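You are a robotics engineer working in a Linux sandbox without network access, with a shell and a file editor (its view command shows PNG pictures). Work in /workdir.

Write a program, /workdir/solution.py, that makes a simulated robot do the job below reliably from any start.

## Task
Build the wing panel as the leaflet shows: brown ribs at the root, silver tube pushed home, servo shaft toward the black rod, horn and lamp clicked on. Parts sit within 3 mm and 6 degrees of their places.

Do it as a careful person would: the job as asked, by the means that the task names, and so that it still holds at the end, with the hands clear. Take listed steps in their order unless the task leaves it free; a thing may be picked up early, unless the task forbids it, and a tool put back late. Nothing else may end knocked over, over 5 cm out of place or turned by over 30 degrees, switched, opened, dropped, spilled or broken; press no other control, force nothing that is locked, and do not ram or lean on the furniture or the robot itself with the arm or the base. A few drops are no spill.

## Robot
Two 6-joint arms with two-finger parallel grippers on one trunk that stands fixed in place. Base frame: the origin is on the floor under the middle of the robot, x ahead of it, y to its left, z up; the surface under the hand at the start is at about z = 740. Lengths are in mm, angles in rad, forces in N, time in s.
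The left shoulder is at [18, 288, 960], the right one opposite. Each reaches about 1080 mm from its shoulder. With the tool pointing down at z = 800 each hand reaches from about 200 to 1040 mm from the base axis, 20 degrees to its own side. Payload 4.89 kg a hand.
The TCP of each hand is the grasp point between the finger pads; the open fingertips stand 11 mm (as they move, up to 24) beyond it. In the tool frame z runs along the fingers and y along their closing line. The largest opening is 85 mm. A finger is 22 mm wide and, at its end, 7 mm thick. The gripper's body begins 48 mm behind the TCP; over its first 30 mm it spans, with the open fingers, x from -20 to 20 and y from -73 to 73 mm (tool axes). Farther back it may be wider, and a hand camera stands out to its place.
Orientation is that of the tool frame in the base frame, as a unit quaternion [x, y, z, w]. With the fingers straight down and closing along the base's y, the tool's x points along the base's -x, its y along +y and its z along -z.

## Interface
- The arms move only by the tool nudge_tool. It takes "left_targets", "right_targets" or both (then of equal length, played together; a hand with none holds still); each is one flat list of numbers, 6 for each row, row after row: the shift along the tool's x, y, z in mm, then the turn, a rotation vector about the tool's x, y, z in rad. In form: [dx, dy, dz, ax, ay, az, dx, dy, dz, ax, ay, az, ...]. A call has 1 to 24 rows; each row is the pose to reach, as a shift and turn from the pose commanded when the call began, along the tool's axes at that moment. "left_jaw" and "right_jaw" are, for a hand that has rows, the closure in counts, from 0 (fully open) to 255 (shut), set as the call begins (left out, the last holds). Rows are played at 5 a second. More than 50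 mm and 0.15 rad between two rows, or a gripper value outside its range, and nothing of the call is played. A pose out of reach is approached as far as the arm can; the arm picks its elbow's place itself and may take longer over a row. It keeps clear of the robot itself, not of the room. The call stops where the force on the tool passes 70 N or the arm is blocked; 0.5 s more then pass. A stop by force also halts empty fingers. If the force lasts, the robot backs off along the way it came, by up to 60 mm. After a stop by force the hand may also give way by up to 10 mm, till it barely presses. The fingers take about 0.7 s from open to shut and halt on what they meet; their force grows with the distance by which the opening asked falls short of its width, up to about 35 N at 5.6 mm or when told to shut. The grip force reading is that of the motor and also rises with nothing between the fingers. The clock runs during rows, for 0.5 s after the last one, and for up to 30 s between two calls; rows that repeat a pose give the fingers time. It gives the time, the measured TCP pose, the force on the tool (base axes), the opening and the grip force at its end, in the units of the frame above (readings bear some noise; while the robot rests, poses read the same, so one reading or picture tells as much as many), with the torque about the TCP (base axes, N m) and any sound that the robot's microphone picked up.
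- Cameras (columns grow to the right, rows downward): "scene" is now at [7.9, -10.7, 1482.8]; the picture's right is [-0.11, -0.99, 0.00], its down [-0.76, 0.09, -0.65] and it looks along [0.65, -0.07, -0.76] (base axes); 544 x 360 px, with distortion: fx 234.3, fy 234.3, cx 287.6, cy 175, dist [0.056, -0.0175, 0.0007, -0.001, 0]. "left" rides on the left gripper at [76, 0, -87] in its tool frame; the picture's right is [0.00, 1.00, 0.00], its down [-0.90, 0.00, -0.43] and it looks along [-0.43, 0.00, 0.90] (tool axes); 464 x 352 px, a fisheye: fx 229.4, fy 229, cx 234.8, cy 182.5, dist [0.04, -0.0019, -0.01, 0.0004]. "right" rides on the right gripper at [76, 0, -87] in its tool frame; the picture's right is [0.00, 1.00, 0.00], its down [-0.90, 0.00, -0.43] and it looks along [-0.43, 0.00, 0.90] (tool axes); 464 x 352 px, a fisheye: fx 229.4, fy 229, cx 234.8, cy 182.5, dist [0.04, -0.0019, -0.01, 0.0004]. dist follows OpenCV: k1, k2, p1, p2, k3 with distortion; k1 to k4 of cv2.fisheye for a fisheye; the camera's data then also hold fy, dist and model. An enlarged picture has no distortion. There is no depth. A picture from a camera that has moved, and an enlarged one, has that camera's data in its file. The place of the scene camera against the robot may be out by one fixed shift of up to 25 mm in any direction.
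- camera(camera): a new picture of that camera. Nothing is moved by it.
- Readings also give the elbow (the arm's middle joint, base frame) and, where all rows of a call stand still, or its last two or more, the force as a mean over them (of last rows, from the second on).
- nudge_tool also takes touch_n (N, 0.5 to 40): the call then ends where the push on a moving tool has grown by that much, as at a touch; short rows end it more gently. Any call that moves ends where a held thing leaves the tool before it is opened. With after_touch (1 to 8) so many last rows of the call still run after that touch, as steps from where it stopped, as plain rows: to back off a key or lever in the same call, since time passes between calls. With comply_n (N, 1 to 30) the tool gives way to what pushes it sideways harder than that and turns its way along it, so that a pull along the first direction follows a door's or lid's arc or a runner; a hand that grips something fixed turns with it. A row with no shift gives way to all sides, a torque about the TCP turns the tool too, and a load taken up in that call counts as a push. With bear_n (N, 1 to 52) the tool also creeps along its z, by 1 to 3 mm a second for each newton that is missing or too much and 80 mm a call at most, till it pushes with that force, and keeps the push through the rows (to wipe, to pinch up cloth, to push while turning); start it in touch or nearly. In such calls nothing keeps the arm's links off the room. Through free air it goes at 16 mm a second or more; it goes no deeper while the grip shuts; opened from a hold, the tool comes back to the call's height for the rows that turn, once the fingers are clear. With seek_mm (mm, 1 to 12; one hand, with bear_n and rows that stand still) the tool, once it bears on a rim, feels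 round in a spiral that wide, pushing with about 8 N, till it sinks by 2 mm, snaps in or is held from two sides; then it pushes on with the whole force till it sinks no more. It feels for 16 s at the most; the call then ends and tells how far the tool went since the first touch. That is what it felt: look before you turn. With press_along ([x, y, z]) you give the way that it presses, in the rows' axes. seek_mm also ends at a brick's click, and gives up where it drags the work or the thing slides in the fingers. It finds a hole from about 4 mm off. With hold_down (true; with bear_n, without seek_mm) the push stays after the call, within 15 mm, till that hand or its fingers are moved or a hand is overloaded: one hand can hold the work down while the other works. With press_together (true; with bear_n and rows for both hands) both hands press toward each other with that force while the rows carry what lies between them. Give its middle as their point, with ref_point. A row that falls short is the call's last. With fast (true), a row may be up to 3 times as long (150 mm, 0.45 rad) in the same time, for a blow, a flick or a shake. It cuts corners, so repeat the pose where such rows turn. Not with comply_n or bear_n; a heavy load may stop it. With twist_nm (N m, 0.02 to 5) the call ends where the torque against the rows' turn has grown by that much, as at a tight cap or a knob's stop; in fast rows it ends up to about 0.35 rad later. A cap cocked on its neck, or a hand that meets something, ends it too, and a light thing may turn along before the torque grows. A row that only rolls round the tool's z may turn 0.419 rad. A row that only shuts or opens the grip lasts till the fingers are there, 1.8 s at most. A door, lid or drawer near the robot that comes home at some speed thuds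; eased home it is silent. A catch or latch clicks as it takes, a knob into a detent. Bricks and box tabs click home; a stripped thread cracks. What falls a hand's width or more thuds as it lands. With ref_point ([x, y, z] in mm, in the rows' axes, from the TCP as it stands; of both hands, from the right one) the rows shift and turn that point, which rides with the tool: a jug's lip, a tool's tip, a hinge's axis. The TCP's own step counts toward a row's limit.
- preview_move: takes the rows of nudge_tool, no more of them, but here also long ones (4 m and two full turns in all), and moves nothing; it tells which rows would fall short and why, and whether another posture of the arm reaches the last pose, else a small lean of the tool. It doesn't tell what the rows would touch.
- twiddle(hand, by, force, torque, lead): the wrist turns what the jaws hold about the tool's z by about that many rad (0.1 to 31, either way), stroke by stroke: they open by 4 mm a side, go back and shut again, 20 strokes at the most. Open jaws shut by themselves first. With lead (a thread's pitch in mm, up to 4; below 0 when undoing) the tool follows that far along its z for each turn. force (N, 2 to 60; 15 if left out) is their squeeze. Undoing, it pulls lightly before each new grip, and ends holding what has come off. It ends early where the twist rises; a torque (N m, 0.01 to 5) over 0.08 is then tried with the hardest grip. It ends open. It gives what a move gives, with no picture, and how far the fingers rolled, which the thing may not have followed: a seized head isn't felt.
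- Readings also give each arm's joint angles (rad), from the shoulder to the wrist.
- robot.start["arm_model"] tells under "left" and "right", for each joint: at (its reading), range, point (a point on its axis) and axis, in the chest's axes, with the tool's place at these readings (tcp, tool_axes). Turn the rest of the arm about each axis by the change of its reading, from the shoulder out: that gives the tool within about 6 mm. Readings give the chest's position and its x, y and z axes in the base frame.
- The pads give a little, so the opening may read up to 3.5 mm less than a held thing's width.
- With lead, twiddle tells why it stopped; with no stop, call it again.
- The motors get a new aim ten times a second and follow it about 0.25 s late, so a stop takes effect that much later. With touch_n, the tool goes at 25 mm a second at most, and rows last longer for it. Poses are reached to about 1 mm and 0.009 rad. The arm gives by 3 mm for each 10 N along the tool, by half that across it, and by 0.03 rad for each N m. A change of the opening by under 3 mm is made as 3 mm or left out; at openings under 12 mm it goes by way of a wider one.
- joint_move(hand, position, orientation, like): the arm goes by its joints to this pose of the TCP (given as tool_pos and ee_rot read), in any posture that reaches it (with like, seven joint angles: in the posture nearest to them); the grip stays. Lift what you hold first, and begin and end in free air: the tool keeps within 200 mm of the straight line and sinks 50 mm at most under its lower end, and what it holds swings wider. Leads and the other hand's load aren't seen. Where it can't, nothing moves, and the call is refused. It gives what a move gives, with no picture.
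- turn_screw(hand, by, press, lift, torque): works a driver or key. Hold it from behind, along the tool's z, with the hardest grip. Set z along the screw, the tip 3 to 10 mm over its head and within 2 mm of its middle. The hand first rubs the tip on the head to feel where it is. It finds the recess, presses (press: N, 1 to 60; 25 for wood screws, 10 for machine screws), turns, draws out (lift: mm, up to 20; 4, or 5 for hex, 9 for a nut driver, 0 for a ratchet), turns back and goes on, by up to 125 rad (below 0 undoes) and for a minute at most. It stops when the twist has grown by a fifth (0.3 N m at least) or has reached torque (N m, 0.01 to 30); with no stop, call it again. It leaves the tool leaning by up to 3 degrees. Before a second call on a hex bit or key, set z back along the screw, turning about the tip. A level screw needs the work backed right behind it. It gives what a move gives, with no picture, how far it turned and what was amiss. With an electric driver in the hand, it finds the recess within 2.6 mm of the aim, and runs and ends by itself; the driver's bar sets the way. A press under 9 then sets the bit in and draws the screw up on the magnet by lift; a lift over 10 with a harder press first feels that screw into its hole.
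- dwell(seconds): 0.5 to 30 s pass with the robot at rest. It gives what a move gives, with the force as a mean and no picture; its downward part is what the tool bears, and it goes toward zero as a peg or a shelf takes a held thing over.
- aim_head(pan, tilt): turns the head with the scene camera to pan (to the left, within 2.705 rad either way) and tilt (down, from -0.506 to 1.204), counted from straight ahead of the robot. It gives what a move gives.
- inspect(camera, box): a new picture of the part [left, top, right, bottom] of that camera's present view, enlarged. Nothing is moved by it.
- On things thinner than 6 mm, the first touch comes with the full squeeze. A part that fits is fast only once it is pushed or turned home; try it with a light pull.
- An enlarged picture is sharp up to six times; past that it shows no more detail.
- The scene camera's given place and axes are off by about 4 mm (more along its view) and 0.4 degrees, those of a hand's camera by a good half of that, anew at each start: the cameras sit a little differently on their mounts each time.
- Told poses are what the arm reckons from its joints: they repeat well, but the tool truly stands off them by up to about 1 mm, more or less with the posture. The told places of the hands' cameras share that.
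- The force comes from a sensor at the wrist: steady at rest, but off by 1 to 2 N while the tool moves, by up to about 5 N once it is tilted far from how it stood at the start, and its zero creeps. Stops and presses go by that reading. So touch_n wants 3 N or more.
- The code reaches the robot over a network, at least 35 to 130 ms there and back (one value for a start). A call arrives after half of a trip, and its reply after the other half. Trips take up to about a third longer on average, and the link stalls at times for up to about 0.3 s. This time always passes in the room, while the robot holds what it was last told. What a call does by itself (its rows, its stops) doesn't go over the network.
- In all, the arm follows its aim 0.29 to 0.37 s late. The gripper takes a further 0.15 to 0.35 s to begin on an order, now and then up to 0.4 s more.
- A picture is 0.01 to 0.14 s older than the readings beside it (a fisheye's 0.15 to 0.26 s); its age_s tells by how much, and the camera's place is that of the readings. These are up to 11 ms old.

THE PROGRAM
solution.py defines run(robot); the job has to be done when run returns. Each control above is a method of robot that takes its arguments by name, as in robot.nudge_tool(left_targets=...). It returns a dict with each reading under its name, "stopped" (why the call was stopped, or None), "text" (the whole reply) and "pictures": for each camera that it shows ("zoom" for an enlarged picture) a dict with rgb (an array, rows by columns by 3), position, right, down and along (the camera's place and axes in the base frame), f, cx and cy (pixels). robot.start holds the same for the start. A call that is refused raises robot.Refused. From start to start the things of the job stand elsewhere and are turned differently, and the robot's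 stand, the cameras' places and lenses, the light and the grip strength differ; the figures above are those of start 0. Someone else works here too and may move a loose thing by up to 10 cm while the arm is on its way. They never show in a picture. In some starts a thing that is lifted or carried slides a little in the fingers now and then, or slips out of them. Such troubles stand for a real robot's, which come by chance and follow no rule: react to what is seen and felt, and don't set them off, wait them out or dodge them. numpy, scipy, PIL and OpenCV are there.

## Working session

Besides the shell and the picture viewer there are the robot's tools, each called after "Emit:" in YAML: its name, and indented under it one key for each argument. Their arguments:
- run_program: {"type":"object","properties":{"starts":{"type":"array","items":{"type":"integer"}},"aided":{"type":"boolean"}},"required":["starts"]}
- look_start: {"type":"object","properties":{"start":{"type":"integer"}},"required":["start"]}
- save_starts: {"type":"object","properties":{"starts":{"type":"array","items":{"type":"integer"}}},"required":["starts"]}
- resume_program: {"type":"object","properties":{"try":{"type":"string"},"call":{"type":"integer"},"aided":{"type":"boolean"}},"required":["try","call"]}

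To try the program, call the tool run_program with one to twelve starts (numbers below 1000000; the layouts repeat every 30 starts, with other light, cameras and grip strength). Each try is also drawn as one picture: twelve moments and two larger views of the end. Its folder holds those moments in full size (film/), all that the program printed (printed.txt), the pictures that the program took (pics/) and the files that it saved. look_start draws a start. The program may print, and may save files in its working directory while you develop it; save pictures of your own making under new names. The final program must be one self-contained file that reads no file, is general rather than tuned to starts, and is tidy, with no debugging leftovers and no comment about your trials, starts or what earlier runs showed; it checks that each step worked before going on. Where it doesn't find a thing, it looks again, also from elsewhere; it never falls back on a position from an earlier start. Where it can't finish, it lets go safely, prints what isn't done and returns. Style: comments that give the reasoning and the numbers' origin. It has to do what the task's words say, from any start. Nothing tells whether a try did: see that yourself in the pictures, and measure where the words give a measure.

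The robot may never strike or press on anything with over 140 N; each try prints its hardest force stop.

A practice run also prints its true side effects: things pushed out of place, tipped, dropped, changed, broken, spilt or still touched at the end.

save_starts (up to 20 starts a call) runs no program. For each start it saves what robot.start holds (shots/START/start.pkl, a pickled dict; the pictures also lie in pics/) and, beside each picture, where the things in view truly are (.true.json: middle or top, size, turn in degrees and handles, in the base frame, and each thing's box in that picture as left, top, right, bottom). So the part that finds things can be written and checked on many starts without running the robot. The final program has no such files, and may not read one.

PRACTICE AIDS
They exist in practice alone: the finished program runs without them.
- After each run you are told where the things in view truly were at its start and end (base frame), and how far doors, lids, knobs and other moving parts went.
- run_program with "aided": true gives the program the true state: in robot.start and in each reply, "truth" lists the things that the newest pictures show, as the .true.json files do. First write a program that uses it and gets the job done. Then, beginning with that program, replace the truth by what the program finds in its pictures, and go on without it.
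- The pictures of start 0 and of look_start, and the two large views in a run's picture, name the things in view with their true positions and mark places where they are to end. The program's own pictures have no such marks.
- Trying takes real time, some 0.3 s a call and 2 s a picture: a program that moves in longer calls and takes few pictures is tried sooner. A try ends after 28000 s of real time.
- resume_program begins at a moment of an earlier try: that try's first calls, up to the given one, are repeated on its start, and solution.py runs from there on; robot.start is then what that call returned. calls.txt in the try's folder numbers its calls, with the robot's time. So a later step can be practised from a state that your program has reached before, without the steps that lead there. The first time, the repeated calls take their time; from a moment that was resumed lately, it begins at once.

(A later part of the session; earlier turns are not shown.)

```bash
cd /workdir && cat dev/src/60_build.py
```

```text
# ---------------------------------------------------------------------------------------------- building

@dataclass
class Seat:
    """A place of the wing and the kind of part that belongs there."""
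    name: str
    kind: Kind
    pose: np.ndarray        # in the frame of the base
    entry: float            # mm from where the part may first touch to home
    base: 'Seat' = None     # the seat of the part that it goes on; None for the jig
    clicks: bool = False
    slack: float = 1.8      # mm from home within which a touch is taken for the seat's end
    beyond: float = 3.5     # mm past home that the hand aims at, to be sure of that touch
    way: tuple = (0, 0, 1)  # out of the seat
    butts: bool = False     # whether the part is then slid against the stop at the root
    disturbs: tuple = ()    # the earlier seats whose parts its fitting can move
    part: Thing = None
    fittings: int = 0       # how often a part has been put there

    @property
    def target(self):
        return (self.base.part.pose if self.base else np.eye(4)) @ self.pose


def leaflet_steps():
    """The seats in the leaflet's order."""
    spanwise = math.pi / 2
    # The lower spar butts against the root's stop, so that its other end stays short of the wing tip's wall.
    lower_spar = Seat('lower spar', SPRUCE_SPAR, frame(0, -163.6, BED, spanwise), 7.3, butts=True)
    ribs = [Seat(f'rib {number}', BROWN_RIB if number <= 3 else BALSA_RIB, frame(25, y, BED), 9.4)
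            for number, y in enumerate(SLOTS, 1)]
    # A wing tip that comes down on the lower spar's end levers the ribs up, with too little force to be felt.
    tip = Seat('wing tip', WING_TIP, frame(25, TIP_SLOT, BED), 9.4, disturbs=ribs)
    long_parts = [Seat('front top spar', SPRUCE_SPAR, frame(0, -163.6, 52, spanwise), 6),
                  Seat('rear top spar', SPRUCE_SPAR, frame(60, -163.6, 44.3, spanwise), 7),
                  Seat('trailing edge', EDGE_STRIP, frame(122.6, -157, BED, -spanwise), 7),
                  Seat('black rod', CARBON_ROD, frame(-46, -163.6, 45.2, spanwise), 7.5)]
    # The tube is lined up with its end over the mat, passes the three brown ribs and ends at the fourth rib. It is
    # aimed half a mm short of that, since ribs that it rocks work the long parts along.
    tube = Seat('silver tube', SILVER_TUBE, frame(22, -40, 40, spanwise), 160, way=(0, 1, 0), slack=5, beyond=0,
                disturbs=long_parts)
    mount = Seat('servo mount', SERVO_MOUNT, frame(30, -215, 45.6), 12.4)
    servo = Seat('servo', AILERON_SERVO, frame(z=-6.2), 18.6, mount)
    return [lower_spar, *ribs, tip, *long_parts, tube, mount, servo,
            Seat('lamp', RED_LAMP, frame(-0.8, 2, 28.1), 6.1, tip, True, 3.2),
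            Seat('horn', SERVO_HORN, frame(SHAFT, 0, 29.6), 4.8, servo, True, 3.2)]


TOP_SPARS = Shape([box((-5, 5), (-339, 11), (52, 58)), box((55, 65), (-339, 11), (44.3, 50.3))])
RUBS = ((0, 0), (1, 0), (-1, 0), (0, 1), (0, -1), (2, 0), (-2, 0))     # mm; the seats are tightest along x


class Builder(Planner):
    def __init__(self, robot):
        super().__init__(robot)
        self.seats = leaflet_steps()

    def sight(self, part, target, arms, loyalty):
        """Looks at the part from where a hand will take it; gives that hand, or None if the part isn't there."""
        shape, take = part.shape, self.choose_take(part, target, arms)
        if take:
            arm, opening, views = take.arm, take.opening, [self.standoff(take, 60)]
        else:
            arm, opening = arms[0], 40
            views = [frame(*carry(part.pose, shape.middle)[:2], shape.top(part.pose) + 70) @ DOWN]
        if shape.radius > 100:
            # Only an end shows how a long part lies lengthwise.
            along = (inv(part.pose) @ views[0])[0, 3]
            views.insert(0, shifted(views[0], part.pose[:3, 0] * (math.copysign(shape.high[0] - 35, along) - along)))
        pictures = [self.view(arm, view, opening, around(shape, part.pose, 20)) for view in views]
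        matcher = self.matcher(part, pictures)
        _, pose = matcher.recognise(part.pose, loyalty)
        if shape is RIB and slant(pose) < 0.4:
            # After a jolt, a rib leans in its slot.
            pose = matcher.rock(pose)
        seen = min(self.matcher(part, [picture]).support(pose) for picture in pictures)
        if slant(pose) > 0.4:
            # A fit that has sunk into what the part lies on would leave the fingers no room beside it.
            pose = raised(pose, np.clip(-self.room(shape, pose, part), 0, 2))
        log('   sight', untwist(inv(part.pose) @ pose) * DEG, round(seen, 2))  #DEV
        show('sight', pictures, [(shape, pose, self.blockers(part))], part.kind.colour, part.pose, loyalty)  #DEV
        if seen < SEEN:
            part.lose(part.pose)
            return None
        part.pose = pose
        return arm

    def find(self, part, target):
        """Goes from guess to guess until a hand sees the part; gives that hand."""
        if part.unsure:
            part.lose(part.pose)
        if part.pose is not None:
            # From above, a rib or the trailing edge hardly shows which way round it is; the head saw that.
            loyalty = 0.3 if part.shape in (RIB, STRIP) or slant(part.pose) > 0.1 else 0.04
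            if arm := self.sight(part, target, self.nearer_arms(part.pose[1, 3]), loyalty):
                return arm
        for part.pose in self.guesses(part):
            if arm := self.sight(part, target, self.nearer_arms(part.pose[1, 3]), 0.3):
                return arm
        raise Trouble(f'the {part.kind.name} was not found')

    @staticmethod
    def stood_up(hold):
        """The hold on a rib that was taken askew and has stood up on its lower edge as the fingers closed."""
        across = hold.tool[:3, 1] * np.sign(hold.grip.tool[1, 1])
        pose = pivoted(hold.pose, carry(hold.pose, RIB.middle), arc(hold.pose[:3, 1], across))
        pose = raised(pose, RIB.bottom(hold.pose) - RIB.bottom(pose))
        log('   stood up', untwist(pose) * DEG)  #DEV
        return Hold(hold.arm, replace(hold.grip, tool=inv(pose) @ hold.tool, width=4, fitting=True), pose)

    def grasp(self, part, hold):
        """Goes in from the standoff and closes the fingers on the part."""
        arm, tool = hold.arm, hold.tool
        log('   grasp', arm.name, carry(hold.grip.tool, hold.grip.contact[:3, 3]), 'dir', hold.grip.tool[:3, 2], 'w', round(hold.grip.width, 1), 'lean', round(slant(tool @ DOWN), 2), 'roll', round(arm.posture(tool).roll, 2), 'cost', round(hold.cost, 1), 'call', self.link.robot.n)  #DEV
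        arm.feel(tool, 5, 4)
        if norm((arm.tool - tool)[:3, 3]) > 2.4:
            self.failed_grips.append(tool[:3, 3])
            part.unsure = True
            raise Trouble(f'the fingers met something on their way to the {part.kind.name}')
        if self.room(gripper(round(hold.grip.width)), raised(tool, -1.5), part) < 0:
            # So shallow a grip cannot spare the arm's error of about 1 mm: the fingertips feel for the floor.
            arm.feel(raised(tool, -3), 3, 0.7)
        miss = untwist(inv(tool) @ arm.tool)
        arm.set_fingers(0)
        log('   closed', arm.width, 'miss', miss * DEG, 'force', arm.reading('wrist_force'))  #DEV
        if part.shape is RIB and abs(arm.width - 4) < 1 and 0.2 < abs(hold.grip.tool[1, 1]) < 0.9:
            hold = self.stood_up(hold)
        # The pads give by up to 3.5 mm.
        if not max(1.5, hold.grip.width - 4.5) < arm.width < hold.grip.width + 2:
            arm.set_fingers(hold.opening)
            self.failed_grips.append(tool[:3, 3])
            part.lose(part.pose)
            raise Trouble(f'the fingers did not close on the {part.kind.name}')
        # The fingers centre and align the part; only along their faces does it keep the offset that it had.
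        part.berth, part.snags = part.pose, 0
        arm.held, arm.grip = part, replace(hold.grip, tool=hold.grip.tool @ twist(miss * (1, 0, 1, 0, 1, 0)))
        part.pose = arm.load

    @staticmethod
    def release(hold):
        """Opens the fingers and backs them away."""
        arm = hold.arm
        arm.held.pose, arm.held = arm.load, None
        arm.set_fingers(hold.opening)
        arm.back_off(50)

    def clear_out(self, arm):
        """Lifts the hand off the work; a tube that is part way in the wing is first drawn out along itself."""
        if arm.held and arm.held.kind is SILVER_TUBE and any(
                TUBE.gap(rib.shape, inv(arm.load) @ rib.pose, 1) < 0 or rib.shape.hides(
                    carry(inv(rib.pose) @ arm.load, [(-92, 0, 4)]), carry(inv(rib.pose) @ arm.load, (92, 0, 4)), -1)[0]
                for rib in self.others(arm.held) if rib.placed and rib.kind is BROWN_RIB):
            depth = SLOTS[0] + 20 - carry(arm.load, TUBE.corners)[:, 1].min()
            outward = arm.load[:3, 0] * np.sign(arm.load[1, 0])
            arm.feel(shifted(arm.tool, outward * depth), 8, 4)
        if arm.tool[2, 3] < 100:
            arm.move(arm.pulled_in(raised(arm.tool, 25)))

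    def shove(self, part):
        """Shifts the part to a freer place with the shut fingers."""
        # Pushing is surer than drawing along from above, where the fingers may just slide over the part.
        plan = self.way_out(part, False, 5) or self.way_out(part, False, 7) or self.way_out(part, True, 7)
        if plan is None:
            self.failed_grips.append(carry(part.pose, part.shape.middle))
            raise Trouble(f'the fingers cannot get at the {part.kind.name}')
        arm, tool, presses, way = plan
        log('   shove', arm.name, tool[:3, 3], way, presses, 'call', self.link.robot.n)  #DEV
        self.travel(arm, raised(tool, max(12, part.shape.top(part.pose) + 30 - tool[2, 3])), 0)
        part.lose(shifted(part.pose, way))
        # Should the part stay where it is, the next shove is a different one.
        self.failed_grips.append(tool[:3, 3])
        if presses:
            arm.feel(raised(tool, -4), 3, 2)
            poses = arm.path(arm.tool, shifted(arm.tool, way), 6)
            arm.follow(poses[:1] + poses, bear_n=5, press_along=(-UP @ tool[:3, :3]).tolist())
        else:
            arm.feel(tool, 3, 3)
            arm.feel(shifted(arm.tool, way + 3 * unit(way)), 4, 3)
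        log('   shoved', (arm.tool - tool)[:3, 3], arm.reading('wrist_force'), self.link.reply['stopped'])  #DEV

    def hand_over(self, giver, hold):
        """Takes the part to the meeting place, where the other hand looks at it and takes it over."""
        part, taker = giver.held, hold.arm
        self.travel(giver, hold.pose @ giver.grip.tool, room=15)
        part.pose = hold.pose
        try:
            self.travel(taker, hold.backed(WAITING), hold.opening)
            taker.move(hold.backed(60))
            giver.move(hold.pose @ giver.grip.tool)
            pictures = [camera.look(around(part.shape, part.pose, 15)) for camera in (taker, giver, self.head)]
            for picture in pictures:
                picture.blockers = [giver.body, taker.body]
            matcher = self.matcher(part, pictures).about(giver.grip.tool @ giver.grip.contact)
            seen, hold.pose = matcher.confirm(part.pose, (2, 2, 2, 0.03, 0.03, 0.02), (7, 4, 5, 0.1, 0.2, 0.05))
            log('   meeting', untwist(inv(part.pose) @ hold.pose) * DEG, round(seen, 2))  #DEV
            if seen < 0.2:
                raise Trouble(f'the {part.kind.name} is not seen in the fingers')
            taker.move(hold.backed(45))
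            self.grasp(part, hold)
            self.release(Hold(giver, giver.grip, hold.pose))
        finally:
            idle = giver if taker.held else taker
            idle.back_off(90)
            idle.park()

    def set_down(self, hold):
        """Lowers the held part toward the hold until it touches, and lets go."""
        part = hold.arm.held
        hold.arm.feel(hold.tool, 4, 2.5)
        self.release(hold)
        part.unsure = True

    def set_down_here(self, arm):
        self.set_down(Hold(arm, arm.grip, raised(arm.load, -arm.held.shape.bottom(arm.load))))

    def lay_down(self, arm, target=None):
        """Lays the held part on a free place, if it can be in a way that helps toward the target."""
        take = Hold(arm, arm.grip, arm.load)
        if hold := self.stopover(arm.held, take, target) or self.stopover(arm.held, take):
            log('   lay down', untwist(hold.pose) * DEG, 'call', self.link.robot.n)  #DEV
            self.travel(arm, raised(hold.tool, 25))
            self.set_down(hold)
        else:
            self.set_down_here(arm)

    def pictures_of(self, arm, part, target, near):
        """Pictures of a part at its seat, anchored to the jig by a wide one that takes in the near points."""
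        pictures = [arm.look(near)]
        if part.shape.radius < 50:
            pictures.append(arm.look(np.vstack([around(part.shape, pose, 10) for pose in (part.pose, target)])))
        elif part.kind is SILVER_TUBE:
            pictures.append(arm.look(around(TUBE, part.pose, 5)))
        self.anchor(arm, pictures)
        if part.shape.radius > 50:
            pictures.append(self.head.look(around(part.shape, part.pose, 20)))
            pictures[-1].blockers.append(arm.body)
            self.anchor(self.head, pictures[-1:])
        return pictures

    def measure(self, arm, seat):
        """Sees how the held part sits in the fingers and where its seat is, both in the same pictures."""
        part, shape, colour = arm.held, arm.held.shape, arm.held.kind.colour
        part.pose = arm.load
        near = carry(arm.tool, box((-15, 110), (-60, 60), (20, 50)))
        if part.kind is SILVER_TUBE:
            near = box((-30, 80), (-10, 60), (BED, 55))
        pictures = self.pictures_of(arm, part, seat.target, near)
        if shape.radius < 50:
            pictures = pictures[1:]
        # A part can slide along the fingers' faces and pivot between them; the two tapered ones can also roll.
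        matcher = Matcher(pictures, shape, 'pale' if colour == 'white' else colour, self.blockers(part),
                          arm.grip.tool @ arm.grip.contact)
        aside, roll = {WING_TIP: (1.5, 0.2), EDGE_STRIP: (0, 0.12)}.get(part.kind, (0, 0))
        spread = (6 * (not shape.slender), aside, 5, roll, 0.12, 0)
        seen, pose = matcher.confirm(part.pose, (0.7, 0.4, 0.3, 0.005, 0.005, 0.01), spread)
        if shape.slender:
            pose = self.matcher(part, pictures[-1:]).lengthwise(pose)
        log('   held', untwist(inv(part.pose) @ pose) * DEG, round(seen, 2), 'jig', untwist(arm.jig)[:3], 'call', self.link.robot.n)  #DEV
        if seen < 0.2:
            raise Trouble(f'the {part.kind.name} is not seen in the fingers')
        part.pose, arm.grip = pose, replace(arm.grip, tool=inv(pose) @ arm.tool)
        if seat.base:
            base = seat.base.part
            before = base.pose  #DEV
            base.pose = self.matcher(base, pictures).refine(base.pose, (1, 1, 0.2, 0.01, 0.01, 0.03))
            log('   base', untwist(inv(before) @ base.pose) * DEG)  #DEV
            show('base', pictures, [(base.shape, base.pose, self.blockers(base))])  #DEV
        elif seat.kind is SERVO_MOUNT:
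            spars = [thing for thing in self.things if thing.kind is SPRUCE_SPAR]
            shift = Matcher(pictures, TOP_SPARS, 'spruce', self.blockers(*spars)).refine(
                np.eye(4), (1, 1e-3, 1e-3, 1e-5, 1e-5, 1e-5))
            log('   spars', untwist(shift))  #DEV
            seat.pose = frame(30 + shift[0, 3] - seat.pose[0, 3]) @ seat.pose

    def put(self, seat, hold):
        """Lowers the held part into its seat, or slides the tube in, and lets go."""
        arm, part, way = hold.arm, hold.arm.held, np.array(seat.way, float)
        likeness, is_tube = inv(seat.target) @ hold.pose, seat.kind is SILVER_TUBE
        sideways = np.array([[1.0, 0, 0], np.cross(way, (1, 0, 0))])

        def tool_at(distance, shift=(0, 0)):
            return shifted(seat.target @ likeness @ arm.grip.tool, way * distance + shift @ sideways)

        def short():
            return (arm.tool - tool_at(0))[:3, 3] @ way

        def line_up(hover):
            """Measures and corrects until that changes little; gives the shift that is still called for."""
            for gap in (hover, 7, 7, 7):
                before = tool_at(seat.entry + gap)
                arm.move(before)
                self.measure(arm, seat)
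                change = untwist(inv(before) @ tool_at(seat.entry + gap))
                if gap == 7 and norm(change[:3]) + part.shape.radius * norm(change[3:]) < 2.5:
                    break
            arm.move(tool_at(seat.entry + 3))
            # The arm shifts by whole mm, and turns by steps of 0.01 rad, which tells at the far end of the tube.
            lead = (-TUBE.high[0], 0, 4) if is_tube else part.shape.middle
            return np.round(sideways @ (carry(seat.target @ likeness, lead) - carry(arm.load, lead)))

        def goes_home(aim, rubs):
            """Where it jams, the part is rubbed sideways under a light push.

            A rib is easily pushed over, so the tube creeps, and is drawn back before each new aim."""
            for rub in rubs:
                if any(rub):
                    arm.move(tool_at(short() + (3 if is_tube else -1), aim + rub))
                arm.feel(tool_at(-seat.beyond, aim + rub), *((4, 0.7) if is_tube else (5, 1.5)))
                log('   feel', aim + rub, untwist(inv(seat.target @ likeness) @ arm.load) * DEG, arm.reading('wrist_force'), self.link.reply['stopped'])  #DEV
                if short() < seat.slack:
                    return not seat.clicks or self.click(arm, tool_at(-16, rub))
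            # That near home the part is in its guides, and may just have slid down the fingers, which hardly shows
            # in a picture. Whether it sits right is seen once they are off it.
            return len(rubs) > 1 and short() < min(7, seat.entry - 2) and not seat.clicks

        # A long part that has pivoted in the fingers hangs much lower at one end.
        hover = 22 if part.shape.slender else 7
        self.travel(arm, tool_at(seat.entry + hover + 6), room=hover + 1)
        for rubs in (RUBS[:1], RUBS, RUBS):
            if goes_home(line_up(hover), rubs):
                if seat.butts:
                    arm.feel(frame(y=5) @ arm.tool, 4, 0.5)
                    log('   butt', untwist(inv(seat.target @ likeness) @ arm.load) * DEG, arm.reading('wrist_force'), self.link.reply['stopped'])  #DEV
                self.release(hold)
                part.pose = seat.target
                return
            arm.move(shifted(arm.tool, way * (seat.entry + hover - short())))
            if not self.seating(part, Hold(arm, arm.grip, arm.load), seat.target):
                raise Trouble('as it sits in the fingers, they would be in the way')
        raise Trouble(f'the {seat.name} does not go home')

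    def click(self, arm, beyond):
        """Presses toward a pose beyond the seat, harder each time, until the part is heard to snap on.

        Push fits take up to 30 N; the least that will do spares the parts below."""
        self.link.heard = ''
        for force in (12, 18, 24, 30):
            arm.feel(beyond, force, 1.5)
            log('   press', force, arm.tool[:3, 3] - beyond[:3, 3] - 16 * UP, arm.reading('wrist_force'), self.link.heard)  #DEV
            if 'snap' in self.link.heard or 'click' in self.link.heard:
                return True
        return False

    def inspect(self, arm, part):
        """Sees how a part sits that has just been put in its seat."""
        tilt, target = min(0.15, 6 / part.shape.radius), part.pose
        spread, enough = (6 * (not part.shape.slender), 4, 6, 0.03, tilt, tilt), SEEN
        if part.kind is SILVER_TUBE:
            # The holes hold the tube in line. It mirrors the wood round it, so it shows poorly and misleads a search.
            spread, enough = np.zeros(6), 0.2
        pictures = self.pictures_of(arm, part, target, carry(arm.tool, box((-30, 110), (-60, 60), (70, 100))))
        seen, pose = self.matcher(part, pictures).confirm(target, (1, 1, 0.2, 0.005, 0.005, tilt / 8), spread)
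        if part.shape.slender:
            arm.park()
            pictures = [self.head.look(around(part.shape, target, 40))]
            self.anchor(self.head, pictures)
            pose = self.matcher(part, pictures).lengthwise(pose, 70)
        log('   placed', untwist(inv(target) @ pose) * DEG, round(seen, 2))  #DEV
        part.pose = pose
        if seen < enough:
            part.lose(target)

    @staticmethod
    def at_home(part, seat):
        """Whether every corner of the part is within the task's 3 mm of its place.

        Its middle has to keep 1 mm of that to spare for the pictures' error, unless a third fitting does no better."""
        if part.pose is None:
            return False
        shape = part.shape
        off = norm(carry(part.pose, shape.middle) - carry(seat.target, shape.middle))
        return (off < 2 or seat.fittings > 2) and any(shape.apart(part.pose @ likeness, seat.target) < 3
                                                      for likeness in part.kind.likenesses)

    def pick_up(self, part, target, arm):
        """Takes the part that the arm has sighted; gives the arm that then holds it, or None if neither gets at it."""
        take = self.choose_take(part, target, [arm])
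        if take is None and self.choose_take(part, target, [self.partner(arm)]):
            arm = self.sight(part, target, [self.partner(arm)], 0.3)
            if arm is None:
                raise Trouble(f'the {part.kind.name} is not where it was seen')
            take = self.choose_take(part, target, [arm])
        if take is None:
            return None
        self.travel(arm, self.standoff(take, 15), take.opening, 5)
        self.grasp(part, take)
        self.clear_out(arm)
        return arm

    def make_room(self, part, target):
        """Frees a part that the fingers can't get at, by setting a neighbour aside or else by shoving it."""
        other = self.obstacle(part, target)
        log('   make room', other and (other.kind.name, other.pose[:3, 3]))  #DEV
        arm = other and self.pick_up(other, None, self.find(other, None))
        if arm:
            self.lay_down(arm)
        else:
            self.shove(part)

    def deliver(self, arm, seat):
        """Takes the held part to its seat, or else one step nearer to that."""
        part = arm.held
        take = Hold(arm, arm.grip, arm.load)
        hold = self.seating(part, take, seat.target)
        if hold is None and part.shape.radius > 50:
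            if meeting := self.handover(part, take, self.seatings(part, seat.target)):
                self.hand_over(arm, meeting)
                arm = meeting.arm
                hold = self.seating(part, replace(meeting, grip=arm.grip), seat.target)
        if hold is None:
            self.lay_down(arm, seat.target)
            return
        self.put(seat, hold)
        seat.fittings += 1
        if not seat.clicks:
            self.inspect(arm, part)
        if self.at_home(part, seat):
            seat.part = part

    def free_hands(self):
        for arm in self.arms:
            self.clear_out(arm)
            if arm.held:
                self.lay_down(arm)

    def fit(self, seat):
        """Gets a part into the seat, with as many new beginnings as slips and moved parts call for."""
        loose = [thing for thing in self.things if thing.kind is seat.kind and not thing.placed]
        loose.sort(key=lambda thing: FREE if thing.pose is None else norm((thing.pose - seat.target)[:3, 3]))
        for attempt in range(16):
            try:
                if attempt:
                    self.free_hands()
                for thing in self.things:
                    # A neighbour that slipped as it was set aside may be in the way again.
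                    if thing.pose is None and thing.trace is not None and thing not in loose:
                        self.find(thing, None)
                part = min(loose, key=lambda thing: thing.snags)
                arm = self.find(part, seat.target)
                if self.at_home(part, seat) and not seat.clicks:
                    seat.part = part
                elif arm := self.pick_up(part, seat.target, arm):
                    self.deliver(arm, seat)
                else:
                    # A part that is hemmed in may come free as the others of its kind are used.
                    part.snags, part.unsure = part.snags + 1, True
                    if all(thing.snags for thing in loose):
                        self.make_room(part, seat.target)
            except (Trouble, ValueError) as trouble:
                # A ValueError comes from a fit that its pictures have left with nothing to work on.
                if not isinstance(trouble, Trouble): import traceback; traceback.print_exc()  #DEV
                print(f'{seat.name}: {trouble}')
            if seat.part:
                seat.part.placed = True
                return
        raise Trouble(f'the {seat.name} could not be fitted')

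    def look_again(self, seat):
        """Sees how a fitted part sits by now; gives the hold from whose standoff it was seen."""
        part = seat.part
        self.free_hands()
        hold = next(self.holds(part, seat.target, part.kind.fitting_grips, self.arms), None)
        if hold is None:
            raise Trouble('no hand gets near it')
        self.travel(hold.arm, hold.backed(50), hold.opening)
        part.pose = seat.target
        self.inspect(hold.arm, part)
        return hold

    def review(self, seat):
        """Fits a part anew unless it is still at home."""
        log('== review', seat.name, 'call', self.link.robot.n)  #DEV
        try:
            self.look_again(seat)
            if self.at_home(seat.part, seat):
                return
        except Trouble as trouble:
            print(f'{seat.name}: {trouble}')
        print(f'{seat.name}: it may have moved')
        seat.part.placed, seat.part = False, None
        self.fit(seat)

    def true_up(self, seat):
        """Slides the servo mount back where pressing on the horn has shifted it.

        The play of the spars under it and of the servo in it takes up about half of the 3 mm."""
        part = seat.part
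        for tolerance in (1.3, 1.3, 1.6, 2):
            try:
                hold = self.look_again(seat)
                if part.pose is None:
                    raise Trouble('it is not seen in its place')
                if norm((part.pose - seat.target)[:3, 3]) < tolerance:
                    return
                hold.pose = part.pose
                self.grasp(part, hold)
                hold.arm.feel(seat.target @ hold.arm.grip.tool, 8, 1)
                self.release(hold)
            except Trouble as trouble:
                print(f'{seat.name}: {trouble}')
        seat.part = None

    def prepare(self):
        self.find_jig()
        for arm in self.arms:
            if not any(self.calibrate(arm, -170 + offset * arm.side) for offset in (100, 0, -100)):
                raise Trouble(f'the {arm.name} hand does not see the jig')
        self.survey()
        for thing in self.things:  #DEV
            log(thing.kind.name if thing.kind else '-', None if thing.pose is None else (untwist(thing.pose) * DEG)[[0, 1, 5]].round(), end='; ')  #DEV

    def build(self):
        for seat in self.seats:
            if seat.part: continue  #DEV
            log('==', seat.name, 'call', self.link.robot.n, 't', self.link.reply['clock']); snapshot(self)  #DEV
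            self.fit(seat)
            for earlier in seat.disturbs:
                self.review(earlier)
        self.true_up(next(seat for seat in self.seats if seat.kind is SERVO_MOUNT))

    def finish(self):
        """Leaves the hands empty and clear of the work, and tells what is not done."""
        with suppress(Trouble):
            self.free_hands()
        for arm in self.arms:
            with suppress(Trouble):
                if arm.held:
                    self.set_down_here(arm)
                arm.park()
        missing = [seat.name for seat in self.seats if seat.part is None]
        print(f'Not done: {", ".join(missing)}.' if missing else 'The wing panel is built.')


def run(robot):
    builder = Builder(robot)
    try:
        builder.prepare()
        builder.build()
    except Trouble as trouble:
        print(trouble)
    finally:
        builder.finish()
```

```bash
cd /workdir && cat dev/src/30_vision.py
```

```text
# ------------------------------------------------------------------------------------------------ vision

# Colours are judged against the green mat, which cancels the light and the camera's cast. Each has ranges of
# warmth log(R/B), greenness log(G/sqrt(RB)) and lightness log(mean/mat's mean), with the mat set to MAT.
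MAT = np.array([70.0, 105.0, 86.0], np.float32)
COLOURS = {
    'mat': ((-0.3, -0.05), (0.2, 0.45), (-0.6, 0.5)),
    'blue': ((-1.4, -0.3), (-0.3, 0.08), (-0.8, 1.0)),
    'spruce': ((0.45, 0.85), (0.07, 0.17), (-0.4, 0.8)),
    'balsa': ((0.2, 0.48), (0.02, 0.11), (-0.35, 0.9)),
    'brown': ((0.45, 1.1), (-0.03, 0.08), (-1.0, 0.45)),
    'wood': ((0.2, 1.1), (-0.03, 0.11), (-1.0, 0.9)),
    'white': ((-0.08, 0.07), (-0.06, 0.05), (0.45, 2.0)),
    'pale': ((-0.1, 0.16), (-0.06, 0.05), (-0.6, 2.0)),     # white in the fingers' shadow
    'silver': ((-0.08, 0.14), (-0.05, 0.09), (-0.1, 2.0)),
    'paper': ((0.0, 0.2), (-0.04, 0.06), (0.3, 2.0)),
    'black': ((-0.2, 0.2), (-0.1, 0.1), (-3.0, -0.6)),
    'grey': ((-0.1, 0.08), (-0.02, 0.12), (-0.9, 0.2)),
    'neutral': ((-0.1, 0.16), (-0.04, 0.12), (-0.9, 2.0)),  # the grey servo together with its white label
    'orange': ((0.83, 1.6), (-0.1, 0.1), (-0.8, 0.7)),
    'red': ((0.6, 1.8), (-0.9, -0.28), (-1.0, 0.6)),
}
COLOUR_BLUR = (0.08, 0.05, 0.2)     # how gradually the three ranges end
FACE_SPREAD = (0.15, 0.07, 0.35)    # how much the three vary over one face, by grain and shadows


def mat_colour(rgb):
    """The mat's colour in a picture, or None if it hardly shows."""
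    flat = rgb[::3, ::3].reshape(-1, 3).astype(np.float32)
    red, green, blue = np.log(flat + 8).T
    mat = (green - red > 0.3) & (green - blue > 0.08) & (flat[:, 1] > 45)
    return np.median(flat[mat], axis=0) if mat.mean() > 0.03 else None


class Picture:
    """An enlarged, so undistorted, picture. Its pose is the camera's: x to the right, y down, z ahead."""

    def __init__(self, rgb, focal, centre, pose, mat):
        self.rgb, self.focal, self.centre, self.pose = rgb, focal, np.array(centre), pose
        self.soft = cv2.GaussianBlur(rgb.astype(np.float32), (0, 0), 0.8)
        red, green, blue = cv2.split(np.log(self.soft * (MAT / mat) + 8))
        self.tones = (red - blue, green - (red + blue) / 2, (red + green + blue) / 3 - np.log(MAT + 8).mean())
        self.blockers = []      # (shape, pose, margin) of what stands in the way
        self.stacks = {}
        self.depth = self.evidence = None
        self.open = np.ones(rgb.shape[:2], np.float32)      # where a search may look

    def layers(self, colour):
        """The picture with a fourth layer, from 0 to 1: how well each pixel has that colour."""
        if colour not in self.stacks:
            miss = sum((np.maximum(np.maximum(low - tone, tone - high), 0) / blur) ** 2
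                       for tone, (low, high), blur in zip(self.tones, COLOURS[colour], COLOUR_BLUR))
            self.stacks[colour] = np.dstack([self.soft, np.exp(-miss).astype(np.float32)])
        return self.stacks[colour]

    def keep_to_table(self):
        """Closes floor, walls and the table's dark edge to a search: all that is outside the mat's outline."""
        mat = cv2.morphologyEx((self.layers('mat')[..., 3] > 0.7).astype(np.uint8), cv2.MORPH_OPEN, np.ones((5, 5)))
        if mat.any():
            self.open[:] = 0
            cv2.fillConvexPoly(self.open, cv2.convexHull(cv2.findNonZero(mat)), 1)

    def cover(self, shape, pose):
        """Closes what a known thing takes up to a search."""
        for solid in shape.solids:
            outline = cv2.convexHull(self.pixels(solid, pose).clip(-9999, 9999).round().astype(np.int32))
            cv2.fillConvexPoly(self.open, outline, 0)
            cv2.polylines(self.open, [outline], True, 0, 2)

    def faces(self, blockers):
        """For each pixel, the depth and the number of the nearest face of the known things."""
        size = np.array(self.rgb.shape[1::-1])
        depth, numbers, count = np.full(size[::-1], 1e4, np.float32), np.zeros(size[::-1], int), 1
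        for shape, pose, margin in blockers:
            view = inv(pose) @ self.pose
            for solid, planes in zip(shape.solids, shape.planes):
                at = self.pixels(solid, pose)
                (left, top), (right, bottom) = np.clip([at.min(0) - 9, at.max(0) + 9], 0, size).astype(int)
                rows, columns = np.mgrid[top:bottom, left:right]
                rays = np.dstack([columns - self.centre[0], rows - self.centre[1], np.full(rows.shape, self.focal)])
                slopes = rays.astype(np.float32) @ (planes[:, :3] @ view[:3, :3] / self.focal).T.astype(np.float32)
                cuts = (margin - planes @ view[:, 3]).astype(np.float32) / np.where(slopes == 0, 1e-9, slopes)
                entries = np.where(slopes < 0, cuts, 0)
                window = np.s_[top:bottom, left:right]
                nearer = entries.max(2) < np.minimum(np.where(slopes < 0, 1e4, cuts).min(2), depth[window])
                depth[window][nearer] = entries.max(2)[nearer]
                numbers[window][nearer] = count + entries.argmax(2)[nearer]
                count += len(planes)
        return depth, numbers

    def weigh(self, colour, blockers):
        """Works out how far each pixel speaks for or against a part of that colour in front of the known things.

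        The colour counts only where the face that is known to be there, give or take two pixels, looks different."""
        self.depth, numbers = self.faces([*self.blockers, *blockers])
        present, numbers = np.unique(numbers, return_inverse=True)
        numbers = numbers.reshape(self.depth.shape)
        tones = np.dstack(self.tones) / np.array(FACE_SPREAD, np.float32)
        usual = np.array([ndimage.median(tone, numbers, np.arange(len(present))) for tone in cv2.split(tones)]).T
        usual = usual.astype(np.float32)[numbers]
        change = np.min([((tones - np.roll(usual, shift, (0, 1))) ** 2).sum(2)
                         for shift in product((-2, 0, 2), repeat=2)], axis=0)
        like = self.layers('neutral' if colour == 'grey' else colour)[..., 3] * np.maximum(self.open, self.depth < 1e4)
        self.evidence = like * (1 - np.exp(-change)) - 0.6 * (1 - like)

    def votes(self, points, poses):
        """The evidence at points in those poses; none where they are hidden or out of the picture."""
        seen = carry(inv(self.pose) @ poses, points)
        at = self.centre + self.focal * seen[..., :2] / np.maximum(seen[..., 2:], 1.0)
        return sample(self.evidence, at) * (seen[..., 2] < sample(self.depth, at) + 3) * self.holds(at)

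    @property
    def eye(self):
        return self.pose[:3, 3]

    def pixels(self, points, pose=np.eye(4)):
        """Where points, given in a frame with that pose (or those poses), lie in the picture."""
        seen = carry(inv(self.pose) @ pose, points)
        return self.centre + self.focal * seen[..., :2] / np.maximum(seen[..., 2:], 1.0)

    def ground(self, pixels, height):
        """The points at that height which lie behind the pixels."""
        rays = np.c_[(np.atleast_2d(pixels) - self.centre) / self.focal, np.ones(len(np.atleast_2d(pixels)))]
        rays = rays @ self.pose[:3, :3].T
        return self.eye + rays * (height - self.eye[2]) / np.minimum(rays[:, 2:], -0.05)

    def holds(self, pixels):
        return ((pixels > 3) & (pixels < np.array(self.rgb.shape[1::-1]) - 4)).all(-1)

    def scale(self, points):
        """Pixels per mm at the points."""
        return self.focal / np.maximum((points - self.eye) @ self.pose[:3, 2], 1.0)


def sample(image, pixels):
    pixels = pixels.astype(np.float32)
    return cv2.remap(image, pixels[..., 0], pixels[..., 1], cv2.INTER_LINEAR, borderMode=cv2.BORDER_REPLICATE)


class Edges:
    """The edges of a posed shape that a picture should show."""

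    def __init__(self, picture, shape, pose, blockers=(), most=700):
        self.picture, shape = picture, shape.look
        eye = carry(inv(pose), picture.eye)
        view = unit(eye - shape.points)
        a, b = (view * shape.face_a).sum(1), (view * shape.face_b).sum(1)
        crease = (a > 0) & (b > 0) & ((shape.face_a * shape.face_b).sum(1) < 0.8)
        index = np.flatnonzero(((a * b < 0) | crease) & picture.holds(picture.pixels(shape.points, pose)))
        index = index[~shape.hides(shape.points[index], eye, -0.05)]
        for other, where, margin in (*picture.blockers, *blockers):
            index = index[~other.hides(carry(inv(where) @ pose, shape.points[index]),
                                       carry(inv(where), picture.eye), margin)]
        # Thinning by weight spares the short edges.
        total = np.cumsum(shape.weight[index])
        self.weight = shape.weight[index]
        if len(index) > most:
            keep, count = np.unique(np.searchsorted(total, (np.arange(most) + 0.5) / most * total[-1]),
                                    return_counts=True)
            index, self.weight = index[keep], count * total[-1] / most
        self.points, self.outline = shape.points[index], ~crease[index]
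        at = picture.pixels(self.points, pose)
        self.along = unit(picture.pixels(self.points + 0.2 * shape.along[index], pose) - at)
        self.out = self.along[:, ::-1] * (-1, 1)
        outward = picture.pixels(self.points + 0.2 * (shape.face_a + shape.face_b)[index], pose) - at
        self.out *= np.where((self.out * outward).sum(1) < 0, -1, 1)[:, None]
        self.scale = picture.scale(carry(pose, self.points))

    def __len__(self):
        return len(self.points)

    def fits(self, poses, gap, colour):
        """For each pose and point, from 0 to 1: whether the edge has a step across it and the colour inside."""
        at = self.picture.pixels(self.points, poses)
        step = self.out * np.maximum(gap * self.scale, 1.2)[:, None]
        image = self.picture.layers(colour)
        inner, outer = sample(image, at - step), sample(image, at + step)
        change = ((inner[..., :3] - outer[..., :3]) ** 2).sum(-1)
        sharp = change / (change + 18.0 ** 2)
        return self.picture.holds(at) * np.where(
            self.outline, sharp * (0.15 + 0.85 * inner[..., 3]) * (1 - 0.4 * outer[..., 3]),
            (0.5 + 0.5 * sharp) * (0.1 + 0.5 * inner[..., 3] * outer[..., 3]))

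    def score(self, poses, gap, colour):
        return self.fits(poses, gap, colour) @ self.weight

    def match(self, pose, reach):
        """Looks across each edge, up to the reach in mm, for a step; gives its pixel and how much it counts."""
        at = self.picture.pixels(self.points, pose)
        span = np.maximum(reach * self.scale, 2.0)
        count = int(min(24, max(5, 2 * span.max())))
        offsets = np.linspace(-1, 1, 2 * count + 1) * span[:, None]
        line = at[:, None] + offsets[..., None] * self.out[:, None]
        across = 0.7 * self.out[:, None]
        slope = norm(sum(sample(self.picture.soft, line + across + k * self.along[:, None])
                         - sample(self.picture.soft, line - across + k * self.along[:, None])
                         for k in (-1.5, 0, 1.5)), axis=2) / 3
        left, middle, right = slope[:, :-2], slope[:, 1:-1], slope[:, 2:]
        peaks = middle * ((middle >= left) & (middle > right))
        best = np.argmax(peaks * np.exp(-(offsets[:, 1:-1] / span[:, None]) ** 2), axis=1)
        a, b, c, peak, offset = (v[np.arange(len(best)), best] for v in (left, middle, right, peaks, offsets[:, 1:]))
        offset = offset + 0.5 * (a - c) / np.minimum(a - 2 * b + c, -1e-6) * span / count * (peak > 0)
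        return at + offset[:, None] * self.out, peak ** 2 / (peak ** 2 + 6.0 ** 2) * (peak > 2.5)


def solve(residuals, prior, sigma, weights, tolerance):
    """Robust Gauss-Newton: the step that brings the residuals (in pixels) to zero, held by a prior."""
    step = np.zeros(len(sigma))
    base = residuals(step)
    jacobian = np.array([(residuals(1e-5 * e) - base) / 1e-5 for e in np.eye(len(sigma))]).T
    for _ in range(5):
        w = weights / (1 + ((base + jacobian @ step) / tolerance) ** 2) ** 2
        information = jacobian.T @ (jacobian * w[:, None]) + np.diag(1 / np.square(sigma))
        step = np.linalg.solve(information, -jacobian.T @ (w * base) - prior / np.square(sigma))
    return step


FREE = 1e3                  # a sigma that leaves a freedom to the pictures
REACHES = (1.5, 0.8, 0.5)   # mm: how far each round of a fit looks for its edges
SEEN = 0.3                  # the support from which a fit counts; chance gives under 0.2


class Matcher:
    """Fits a shape of some colour to pictures.

    Its six freedoms are the shifts along and the turns about the axes, which are a pose in the shape's frame."""

    def __init__(self, pictures, shape, colour, blockers=(), axes=np.eye(4)):
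        self.pictures, self.shape, self.colour, self.blockers, self.axes = pictures, shape, colour, blockers, axes
        spreads = (carry(inv(axes), shape.corners) ** 2).mean(0)
        self.levers = np.r_[1, 1, 1, np.sqrt(spreads.sum() - spreads)]      # mm that each freedom moves the shape

    def about(self, axes):
        return Matcher(self.pictures, self.shape, self.colour, self.blockers, axes)

    def level(self, pose):
        """The matcher whose axes stand upright in the middle of the shape when that has the pose."""
        return self.about(inv(pose) @ frame(*carry(pose, self.shape.middle), yaw_of(pose)))

    def moved(self, pose, steps):
        return pose @ self.axes @ twist(steps) @ inv(self.axes)

    def edges(self, pose, most=700):
        return [e for e in (Edges(p, self.shape, pose, self.blockers, most) for p in self.pictures) if len(e)]

    def search(self, pose, spread, tries=700):
        """The best scoring pose within the spread (six half-widths), by narrowing random draws."""
        sets = self.edges(pose, 200)
        if not sets:
            return pose
        random = np.random.default_rng(0)
        spread = np.array(spread, float)
        draws = random.uniform(-1, 1, (2 * tries, 6)) * spread
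        for gap in (1.6, 1.2, 0.8, 0.5):
            scores = sum(e.score(self.moved(pose, draws), gap, self.colour) for e in sets)
            best = draws[np.argsort(-scores)[:12]]
            width = np.minimum(np.maximum(0.6 * gap / self.levers, 0.5 * best.std(0)), 0.5 * spread)
            draws = np.vstack([best, best[random.integers(0, 12, tries)] + random.normal(size=(tries, 6)) * width])
        return self.moved(pose, best[0])

    def refine(self, pose, sigma, prior=None, reaches=REACHES):
        """Fits the edges closely; sigma says how far each freedom may stray from the prior pose."""
        prior = pose if prior is None else prior
        sets = self.edges(pose)
        for reach in reaches if sets else ():
            found = [e.match(pose, reach) for e in sets]

            def residuals(step):
                return np.concatenate([((e.picture.pixels(e.points, self.moved(pose, step)) - at) * e.out).sum(1)
< truncated lines 272-274 >
...ose up, it is no longer the pixels that limit a fit but the model, which is good to some 0.3 mm.
            weights = np.concatenate([e.weight * trust / (1 + (0.3 * e.scale) ** 2)
                                      for e, (_, trust) in zip(sets, found)])
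            tolerance = np.concatenate([np.maximum(0.6 * reach * e.scale, 1.0) for e in sets])
            strayed = untwist(inv(prior @ self.axes) @ pose @ self.axes)
            pose = self.moved(pose, solve(residuals, strayed, np.array(sigma), weights, tolerance))
        return pose

    def support(self, pose):
        """How well the pictures bear the pose out, from 0 to about 0.8."""
        sets = self.edges(pose)
        share = sum(e.score(pose[None], 0.5, self.colour)[0] for e in sets) / (sum(e.weight.sum() for e in sets) + 3.0)
        for picture in self.pictures if self.shape.white_spot else ():
            at = picture.pixels([[self.shape.white_spot]], pose)
            share += 0.12 * sample(picture.layers('white'), at)[0, 0, 3] / len(self.pictures)
        return share

    def sharpness(self, pose):
        """The share of the shape's edges, creases included, that show as a step of any colour."""
        return np.concatenate([[0], *(e.match(pose, 0.4)[1] for e in self.edges(pose))]).mean()

    def confirm(self, expected, sigma, spread):
        """(support, pose) of a shape that should be within sigma of the expected pose.

        Among many edges some other pose always fits a little, so one within the spread must fit clearly better."""
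        near = self.refine(expected, sigma)
        far = self.refine(self.search(expected, spread), np.add(sigma, 0.4 * np.array(spread)), expected)
        fits = [(self.support(pose), pose) for pose in (near, far)]
        log('     near', round(fits[0][0], 2), untwist(inv(expected) @ near) * DEG, 'far', round(fits[1][0], 2), untwist(inv(expected) @ far) * DEG)  #DEV
        show('anchor' if self.shape is JIG else 'confirm', self.pictures, [(self.shape, near, self.blockers), (self.shape, far, self.blockers)], self.colour, expected, sigma, spread, self.axes)  #DEV
        return fits[int(fits[1][0] > 1.05 * fits[0][0] + 0.03)]

    def lengthwise(self, pose, reach=30):
        """The pose of a slender shape, shifted up to the reach to its ends, which count for too little in other fits.

        The outline is run on past the ends: an end is where it stops showing, within 15 mm, and has an edge across
        it. A clear one scores about 1. Where an arm begins to hide the shape it looks much the same, so a shift has
        to pay for itself."""
        shifts, end = np.arange(-reach, reach, 0.25), self.shape.look.high[0]
        poses = pose @ twist(np.outer(shifts, (1, 0, 0, 0, 0, 0)))
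        scores = -0.1 * np.tanh(abs(shifts) / 2) - 0.2 * abs(shifts) / reach
        for picture in self.pictures:
            flanks, own = (Edges(picture, shape, pose, self.blockers, math.inf)
                           for shape in (self.shape.drawn_out, self.shape))
            xs = flanks.points[flanks.outline, 0]
            if np.any(abs(xs) < end):
                fits = flanks.fits(pose[None], 0.6, self.colour)[0, flanks.outline]
                showing = fits / max(fits[abs(xs) < end].mean(), 0.2) - 0.5
                for side in (1, -1):
                    beyond = side * (xs - shifts[:, None]) - end
                    weights = np.maximum(1 - abs(beyond) / 15, 0) / 5
                    inside, outside = weights * (beyond < 0) @ showing, weights * (beyond > 0) @ -showing
                    cap = own.outline & (side * own.points[:, 0] > end - 0.1)
                    across = own.fits(poses, 0.6, self.colour)[:, cap].mean(1) if cap.any() else 0.3
                    scores += np.sqrt(inside.clip(0.05) * outside.clip(0.05)) * (0.3 + across)
        log('     lengthwise', shifts[scores.argmax()], round(scores.max(), 2), round(scores[4 * int(reach)], 2))  #DEV
        return poses[scores.argmax()]

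    def slide(self, pose, spread):
        """(support, pose) of a shape that has kept its height and its lean, but may be off by that spread."""
        level, radius, slender = self.level(pose), self.shape.radius, self.shape.slender
        pose = level.search(pose, (spread * (not slender), spread, 0, 0, 0, min(0.4, spread / radius)), 500)
        pose = level.refine(pose, (0.1 if slender else 3, 3, 0.3, 0.004, 0.004, 3 / radius))
        pose = self.lengthwise(pose) if slender else pose
        return self.support(pose), pose

    def rock(self, pose):
        """The pose of a long shape that may be rolled off the given one by up to 0.3 rad."""
        return self.confirm(pose, (0.1, 0.3, 0.3, 0.004, 0.002, 0.002), (0, 4, 3, 0.3, 0, 0))[1]

    def recognise(self, guess, loyalty=0.0):
        """(support, pose) of a shape that rests about at the guess.

        A small outline tells little about the turn, a long one all but which end is which: each way is tried,
        and where they fit alike to within the loyalty, the guess is kept."""
        ways = 2 if self.shape.radius > 30 else 8
        fits = [self.slide(pivoted(guess, carry(guess, self.shape.middle), UP * way * math.tau / ways), 10)
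                for way in range(ways)]
        log('     ways', [round(float(f[0]), 2) for f in fits]) if self.shape in (STRIP, FULL_RACK) or loyalty > 0.03 else 0  #DEV
        return max(fits, key=lambda fit: fit[0] + loyalty * (fit is fits[0]))

    def coverage(self, poses):
        """For each pose, the evidence under the shape's outlines, as a share of a middling outline's area."""
        points, normals = self.shape.skin
        sunk = poses[:, 2, :3] @ points.T + poses[:, 2, 3:] < -1.5
        total = 0
        for picture in self.pictures:
            views = unit(carry(inv(poses), picture.eye[None])[:, 0] - self.shape.middle)
            total += (np.where(sunk, -1, picture.votes(points, poses)) * np.maximum(views @ normals.T, 0)).sum(1)
        return total / (len(self.pictures) * norm(normals, axis=1).sum() / 4)

    def gather(self, poses, first_step, keep):
        """Lets each pose climb to where it covers the most evidence; gives the best few that differ."""
        random = np.random.default_rng(0)
        centred = self.about(frame(*self.shape.middle))
        scale = np.r_[1 + np.ptp(self.shape.corners, axis=0) / 100, 1 / centred.levers[3:]]
        for step in np.geomspace(first_step, 0.3, 14):
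            steps = random.normal(size=(len(poses), 30, 6)) * step * scale * (random.random((len(poses), 30, 6)) < 0.5)
            steps[:, 0] = 0
            draws = centred.moved(np.repeat(poses, 30, axis=0), steps.reshape(-1, 6))
            scores = self.coverage(draws).reshape(-1, 30)
            poses = draws[np.arange(len(poses)) * 30 + scores.argmax(1)]
        return self.distinct(poses, scores.max(1), keep)

    def distinct(self, poses, scores, keep):
        """The best poses, leaving out those that put the shape's corners nearly where a better one does."""
        corners = carry(poses, box(*zip(self.shape.low, self.shape.high)))
        chosen = []
        while len(chosen) < keep and scores.max() > -FREE:
            chosen.append(scores.argmax())
            scores = np.where(norm(corners - corners[chosen[-1]], axis=2).max(1) < 6, -FREE, scores)
        return poses[chosen]

    def proposals(self, spot):
        """Poses through the space near the spot that two pictures or more take for the part."""
        shape, random, count = self.shape, np.random.default_rng(0), 6000
        cell = 2.5 if shape.radius > 50 else 1.5
        sides = np.arange(-shape.radius - 60, shape.radius + 60, cell)
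        layer = np.dstack([*np.meshgrid(sides + spot[0], sides + spot[1]), np.zeros((len(sides),) * 2)])
        cells, heats = [], []
        for height in np.arange(1, 85, cell):
            heat = sum(picture.votes(layer, frame(z=height)) for picture in self.pictures)
            cells.append(layer[heat > 1.2] + height * UP)
            heats.append(np.exp(2 * heat[heat > 1.2]))
        cells, heats = np.vstack(cells), np.concatenate(heats)
        if len(cells) < 8:
            return None
        # Two cells far apart, but within the shape's length, tell the way that a long shape runs.
        a, b = cells[random.choice(len(cells), (2, 3 * count), p=heats / heats.sum())]
        spans = norm(b - a, axis=1)
        pairs = np.argsort(np.where(spans < 2 * shape.radius, -spans, 0))[:count]
        a, b, slack = a[pairs], b[pairs], np.maximum(shape.radius - spans[pairs, None] / 2, 0)
        if shape.radius > 50:
            x, y, z = unit(b - a).T
            angles = np.c_[np.arctan2(y, x), -np.arcsin(z), random.uniform(0, math.tau, count)]
            middles = (a + b) / 2 + unit(b - a) * slack * random.uniform(-1, 1, (count, 1))
        else:
            # A small shape mostly lies square on one of its sides.
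            angles = random.uniform(0, math.tau, (count, 3))
            angles[::2, 1:] = (angles[::2, 1:] / (math.pi / 2)).round() * math.pi / 2
            middles = (a + b) / 2
        return twist(np.c_[middles, Rotation.from_euler('ZYX', angles).as_rotvec()]) @ frame(*-shape.middle)

    def discover(self, spot, plain, hints):
        """(support, pose) of a shape that lies anyhow near the spot, or about at one of the hints; the pictures
        must have been weighed, and plain picks one of the poses that look the same.

        Its colour tells the place, and its edges tell which of the ways that cover much the same is the true one."""
        shape, centred = self.shape, self.about(frame(*self.shape.middle))
        poses, starts = self.proposals(spot), list(hints)
        if poses is not None:
            poses = self.gather(self.distinct(poses, self.coverage(poses), 30), 5.0, 3)
            turns = Rotation.create_group('O').as_rotvec()
            turns = turns[(abs(twist(np.c_[0 * turns, turns])[:, 0, 0]) > 0.5) | (shape.radius < 30)]
            turned = [centred.moved(pose, np.c_[0 * turns, turns]) for pose in poses]
            starts += list(self.gather(np.vstack(turned), 3.0, 8))
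            # On a ground of its own colour, only the ends of a rib stand out; it may be rolled anyhow about them.
            if shape is RIB:
                starts += [poses[0] @ end @ rolled(angle, 6) for end in END_FOR_END for angle in ALL_ROUND]
        fits = []
        for pose in starts:
            pose = plain(centred.refine(centred.search(plain(pose), 3 / centred.levers, 300), 3 / centred.levers))
            # Lying on the table is likely and exact, and all but certain where there is nothing to lean on. The horn
            # also rests rolled by any angle, on its rim and the tip of its lever.
            propped = shape is HORN and pose[2, 2] > 0 and carry(pose, (22, 0, 8))[2] < 4
            fits.append((self.support(pose), pose, 0.2 * propped))
            lying, alone = shape.settle(pose), self.room(pose) > 4
            if alone or shape.apart(pose, lying) < 7:
                fits.append((*self.slide(lying, 3), 0.2 if alone or shape.apart(pose, lying) < 2.5 else 0.06))
        if not fits:
            return 0, None
        scores = [seen + bonus + 0.4 * self.coverage(pose[None])[0] - self.oddness(pose) for seen, pose, bonus in fits]
        seen, pose, _ = fits[np.argmax(scores)]
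        log('     fits', [(int(i), round(scores[i], 2), round(fits[i][0], 2)) for i in np.argsort(scores)[::-1][:4]], 'cover', round(self.coverage(pose[None])[0], 2), 'odd', round(self.oddness(pose), 2))  #DEV
        return seen * (self.coverage(pose[None])[0] > 0.1 and self.oddness(pose) < 1), plain(pose)

    def room(self, pose):
        """How far the shape is from the known things, up to 8 mm."""
        return min((shape.gap(self.shape, inv(where) @ pose, 8) for shape, where, _ in self.blockers), default=8)

    def oddness(self, pose):
        """A penalty for a pose that floats, sinks into something, is that of a known twin, or is upside down."""
        penalty = 0.04 * max(0, abs(min(self.shape.bottom(pose), self.room(pose))) - 1.5)
        if self.shape is HORN and abs(pose[2, 2]) > 0.6:
            # The hub is white on top, and has its dark bore below.
            upright = pose[2, 2] > 0
            white = [sample(picture.layers('white'), picture.pixels([[9 * upright * UP]], pose))[0, 0, 3]
                     for picture in self.pictures[-2:]]
            penalty += 0.3 * abs(np.mean(white) - upright)
        return penalty + any(shape is self.shape and shape.apart(pose, where) < 7 for shape, where, _ in self.blockers)


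def sightings(picture, shape, colour, region, rest=np.eye(4), most=4, swing=None):
    """Poses at which the shape, resting as given, may lie in the region ((x0, x1), (y0, y1)); best first.

    The picture is laid flat at the shape's height, and the shape's outline from above is slid and turned over it.
    Long outlines look the same after half a turn, so they are turned by no more than that."""
    rest = frame(*-carry(rest, shape.middle)[:2]) @ rest
    solids = [carry(rest, solid) for solid in shape.solids]
    corners = np.vstack(solids)
    height = 0.35 * corners[:, 2].min() + 0.65 * corners[:, 2].max()
    radius = norm(corners[:, :2], axis=1).max()
    cell = 2.5 if radius > 50 else 1.5
    swing = swing or (math.pi / 2 if radius > 25 else math.pi)
    xs, ys = (np.arange(low - radius, high + radius, cell) for low, high in region)
    at = picture.pixels(np.dstack([*np.meshgrid(xs, ys), np.full((len(ys), len(xs)), height)]))
    flat = sample(picture.layers(colour)[..., 3] * picture.open, at) * picture.holds(at)
    half = int(radius / cell) + 5
    best, best_yaw = np.zeros_like(flat), np.zeros_like(flat)
    for yaw in np.arange(-swing, swing, min(0.3, 4.5 / radius)):
        mask = np.zeros((2 * half + 1,) * 2, np.uint8)
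        for solid in solids:
            outline = (carry(frame(yaw=yaw), solid)[:, :2] / cell + half) * 16
            cv2.fillConvexPoly(mask, cv2.convexHull(outline.astype(np.int32)), 1, cv2.LINE_4, 4)
        ring = cv2.dilate(mask, np.ones((7, 7))) - cv2.dilate(mask, np.ones((3, 3)))
        fit = cv2.filter2D(flat, -1, (mask / mask.sum() - ring / ring.sum()).astype(np.float32),
                           borderType=cv2.BORDER_CONSTANT)
        best_yaw[fit > best] = yaw
        best = np.maximum(best, fit)
    best *= np.outer(abs(ys - np.mean(region[1])) < np.ptp(region[1]) / 2,
                     abs(xs - np.mean(region[0])) < np.ptp(region[0]) / 2)
    poses = []
    while len(poses) < most and best.max() > 0.12:
        row, column = np.unravel_index(best.argmax(), best.shape)
        place = frame(xs[column], ys[row], 0, best_yaw[row, column])
        poses.append(place @ rest)
        taken = cv2.convexHull(((carry(place, corners)[:, :2] - (xs[0], ys[0])) / cell).astype(np.int32))
        cv2.fillConvexPoly(best, taken, 0)
        cv2.polylines(best, [taken], True, 0, 7)
    return poses
```

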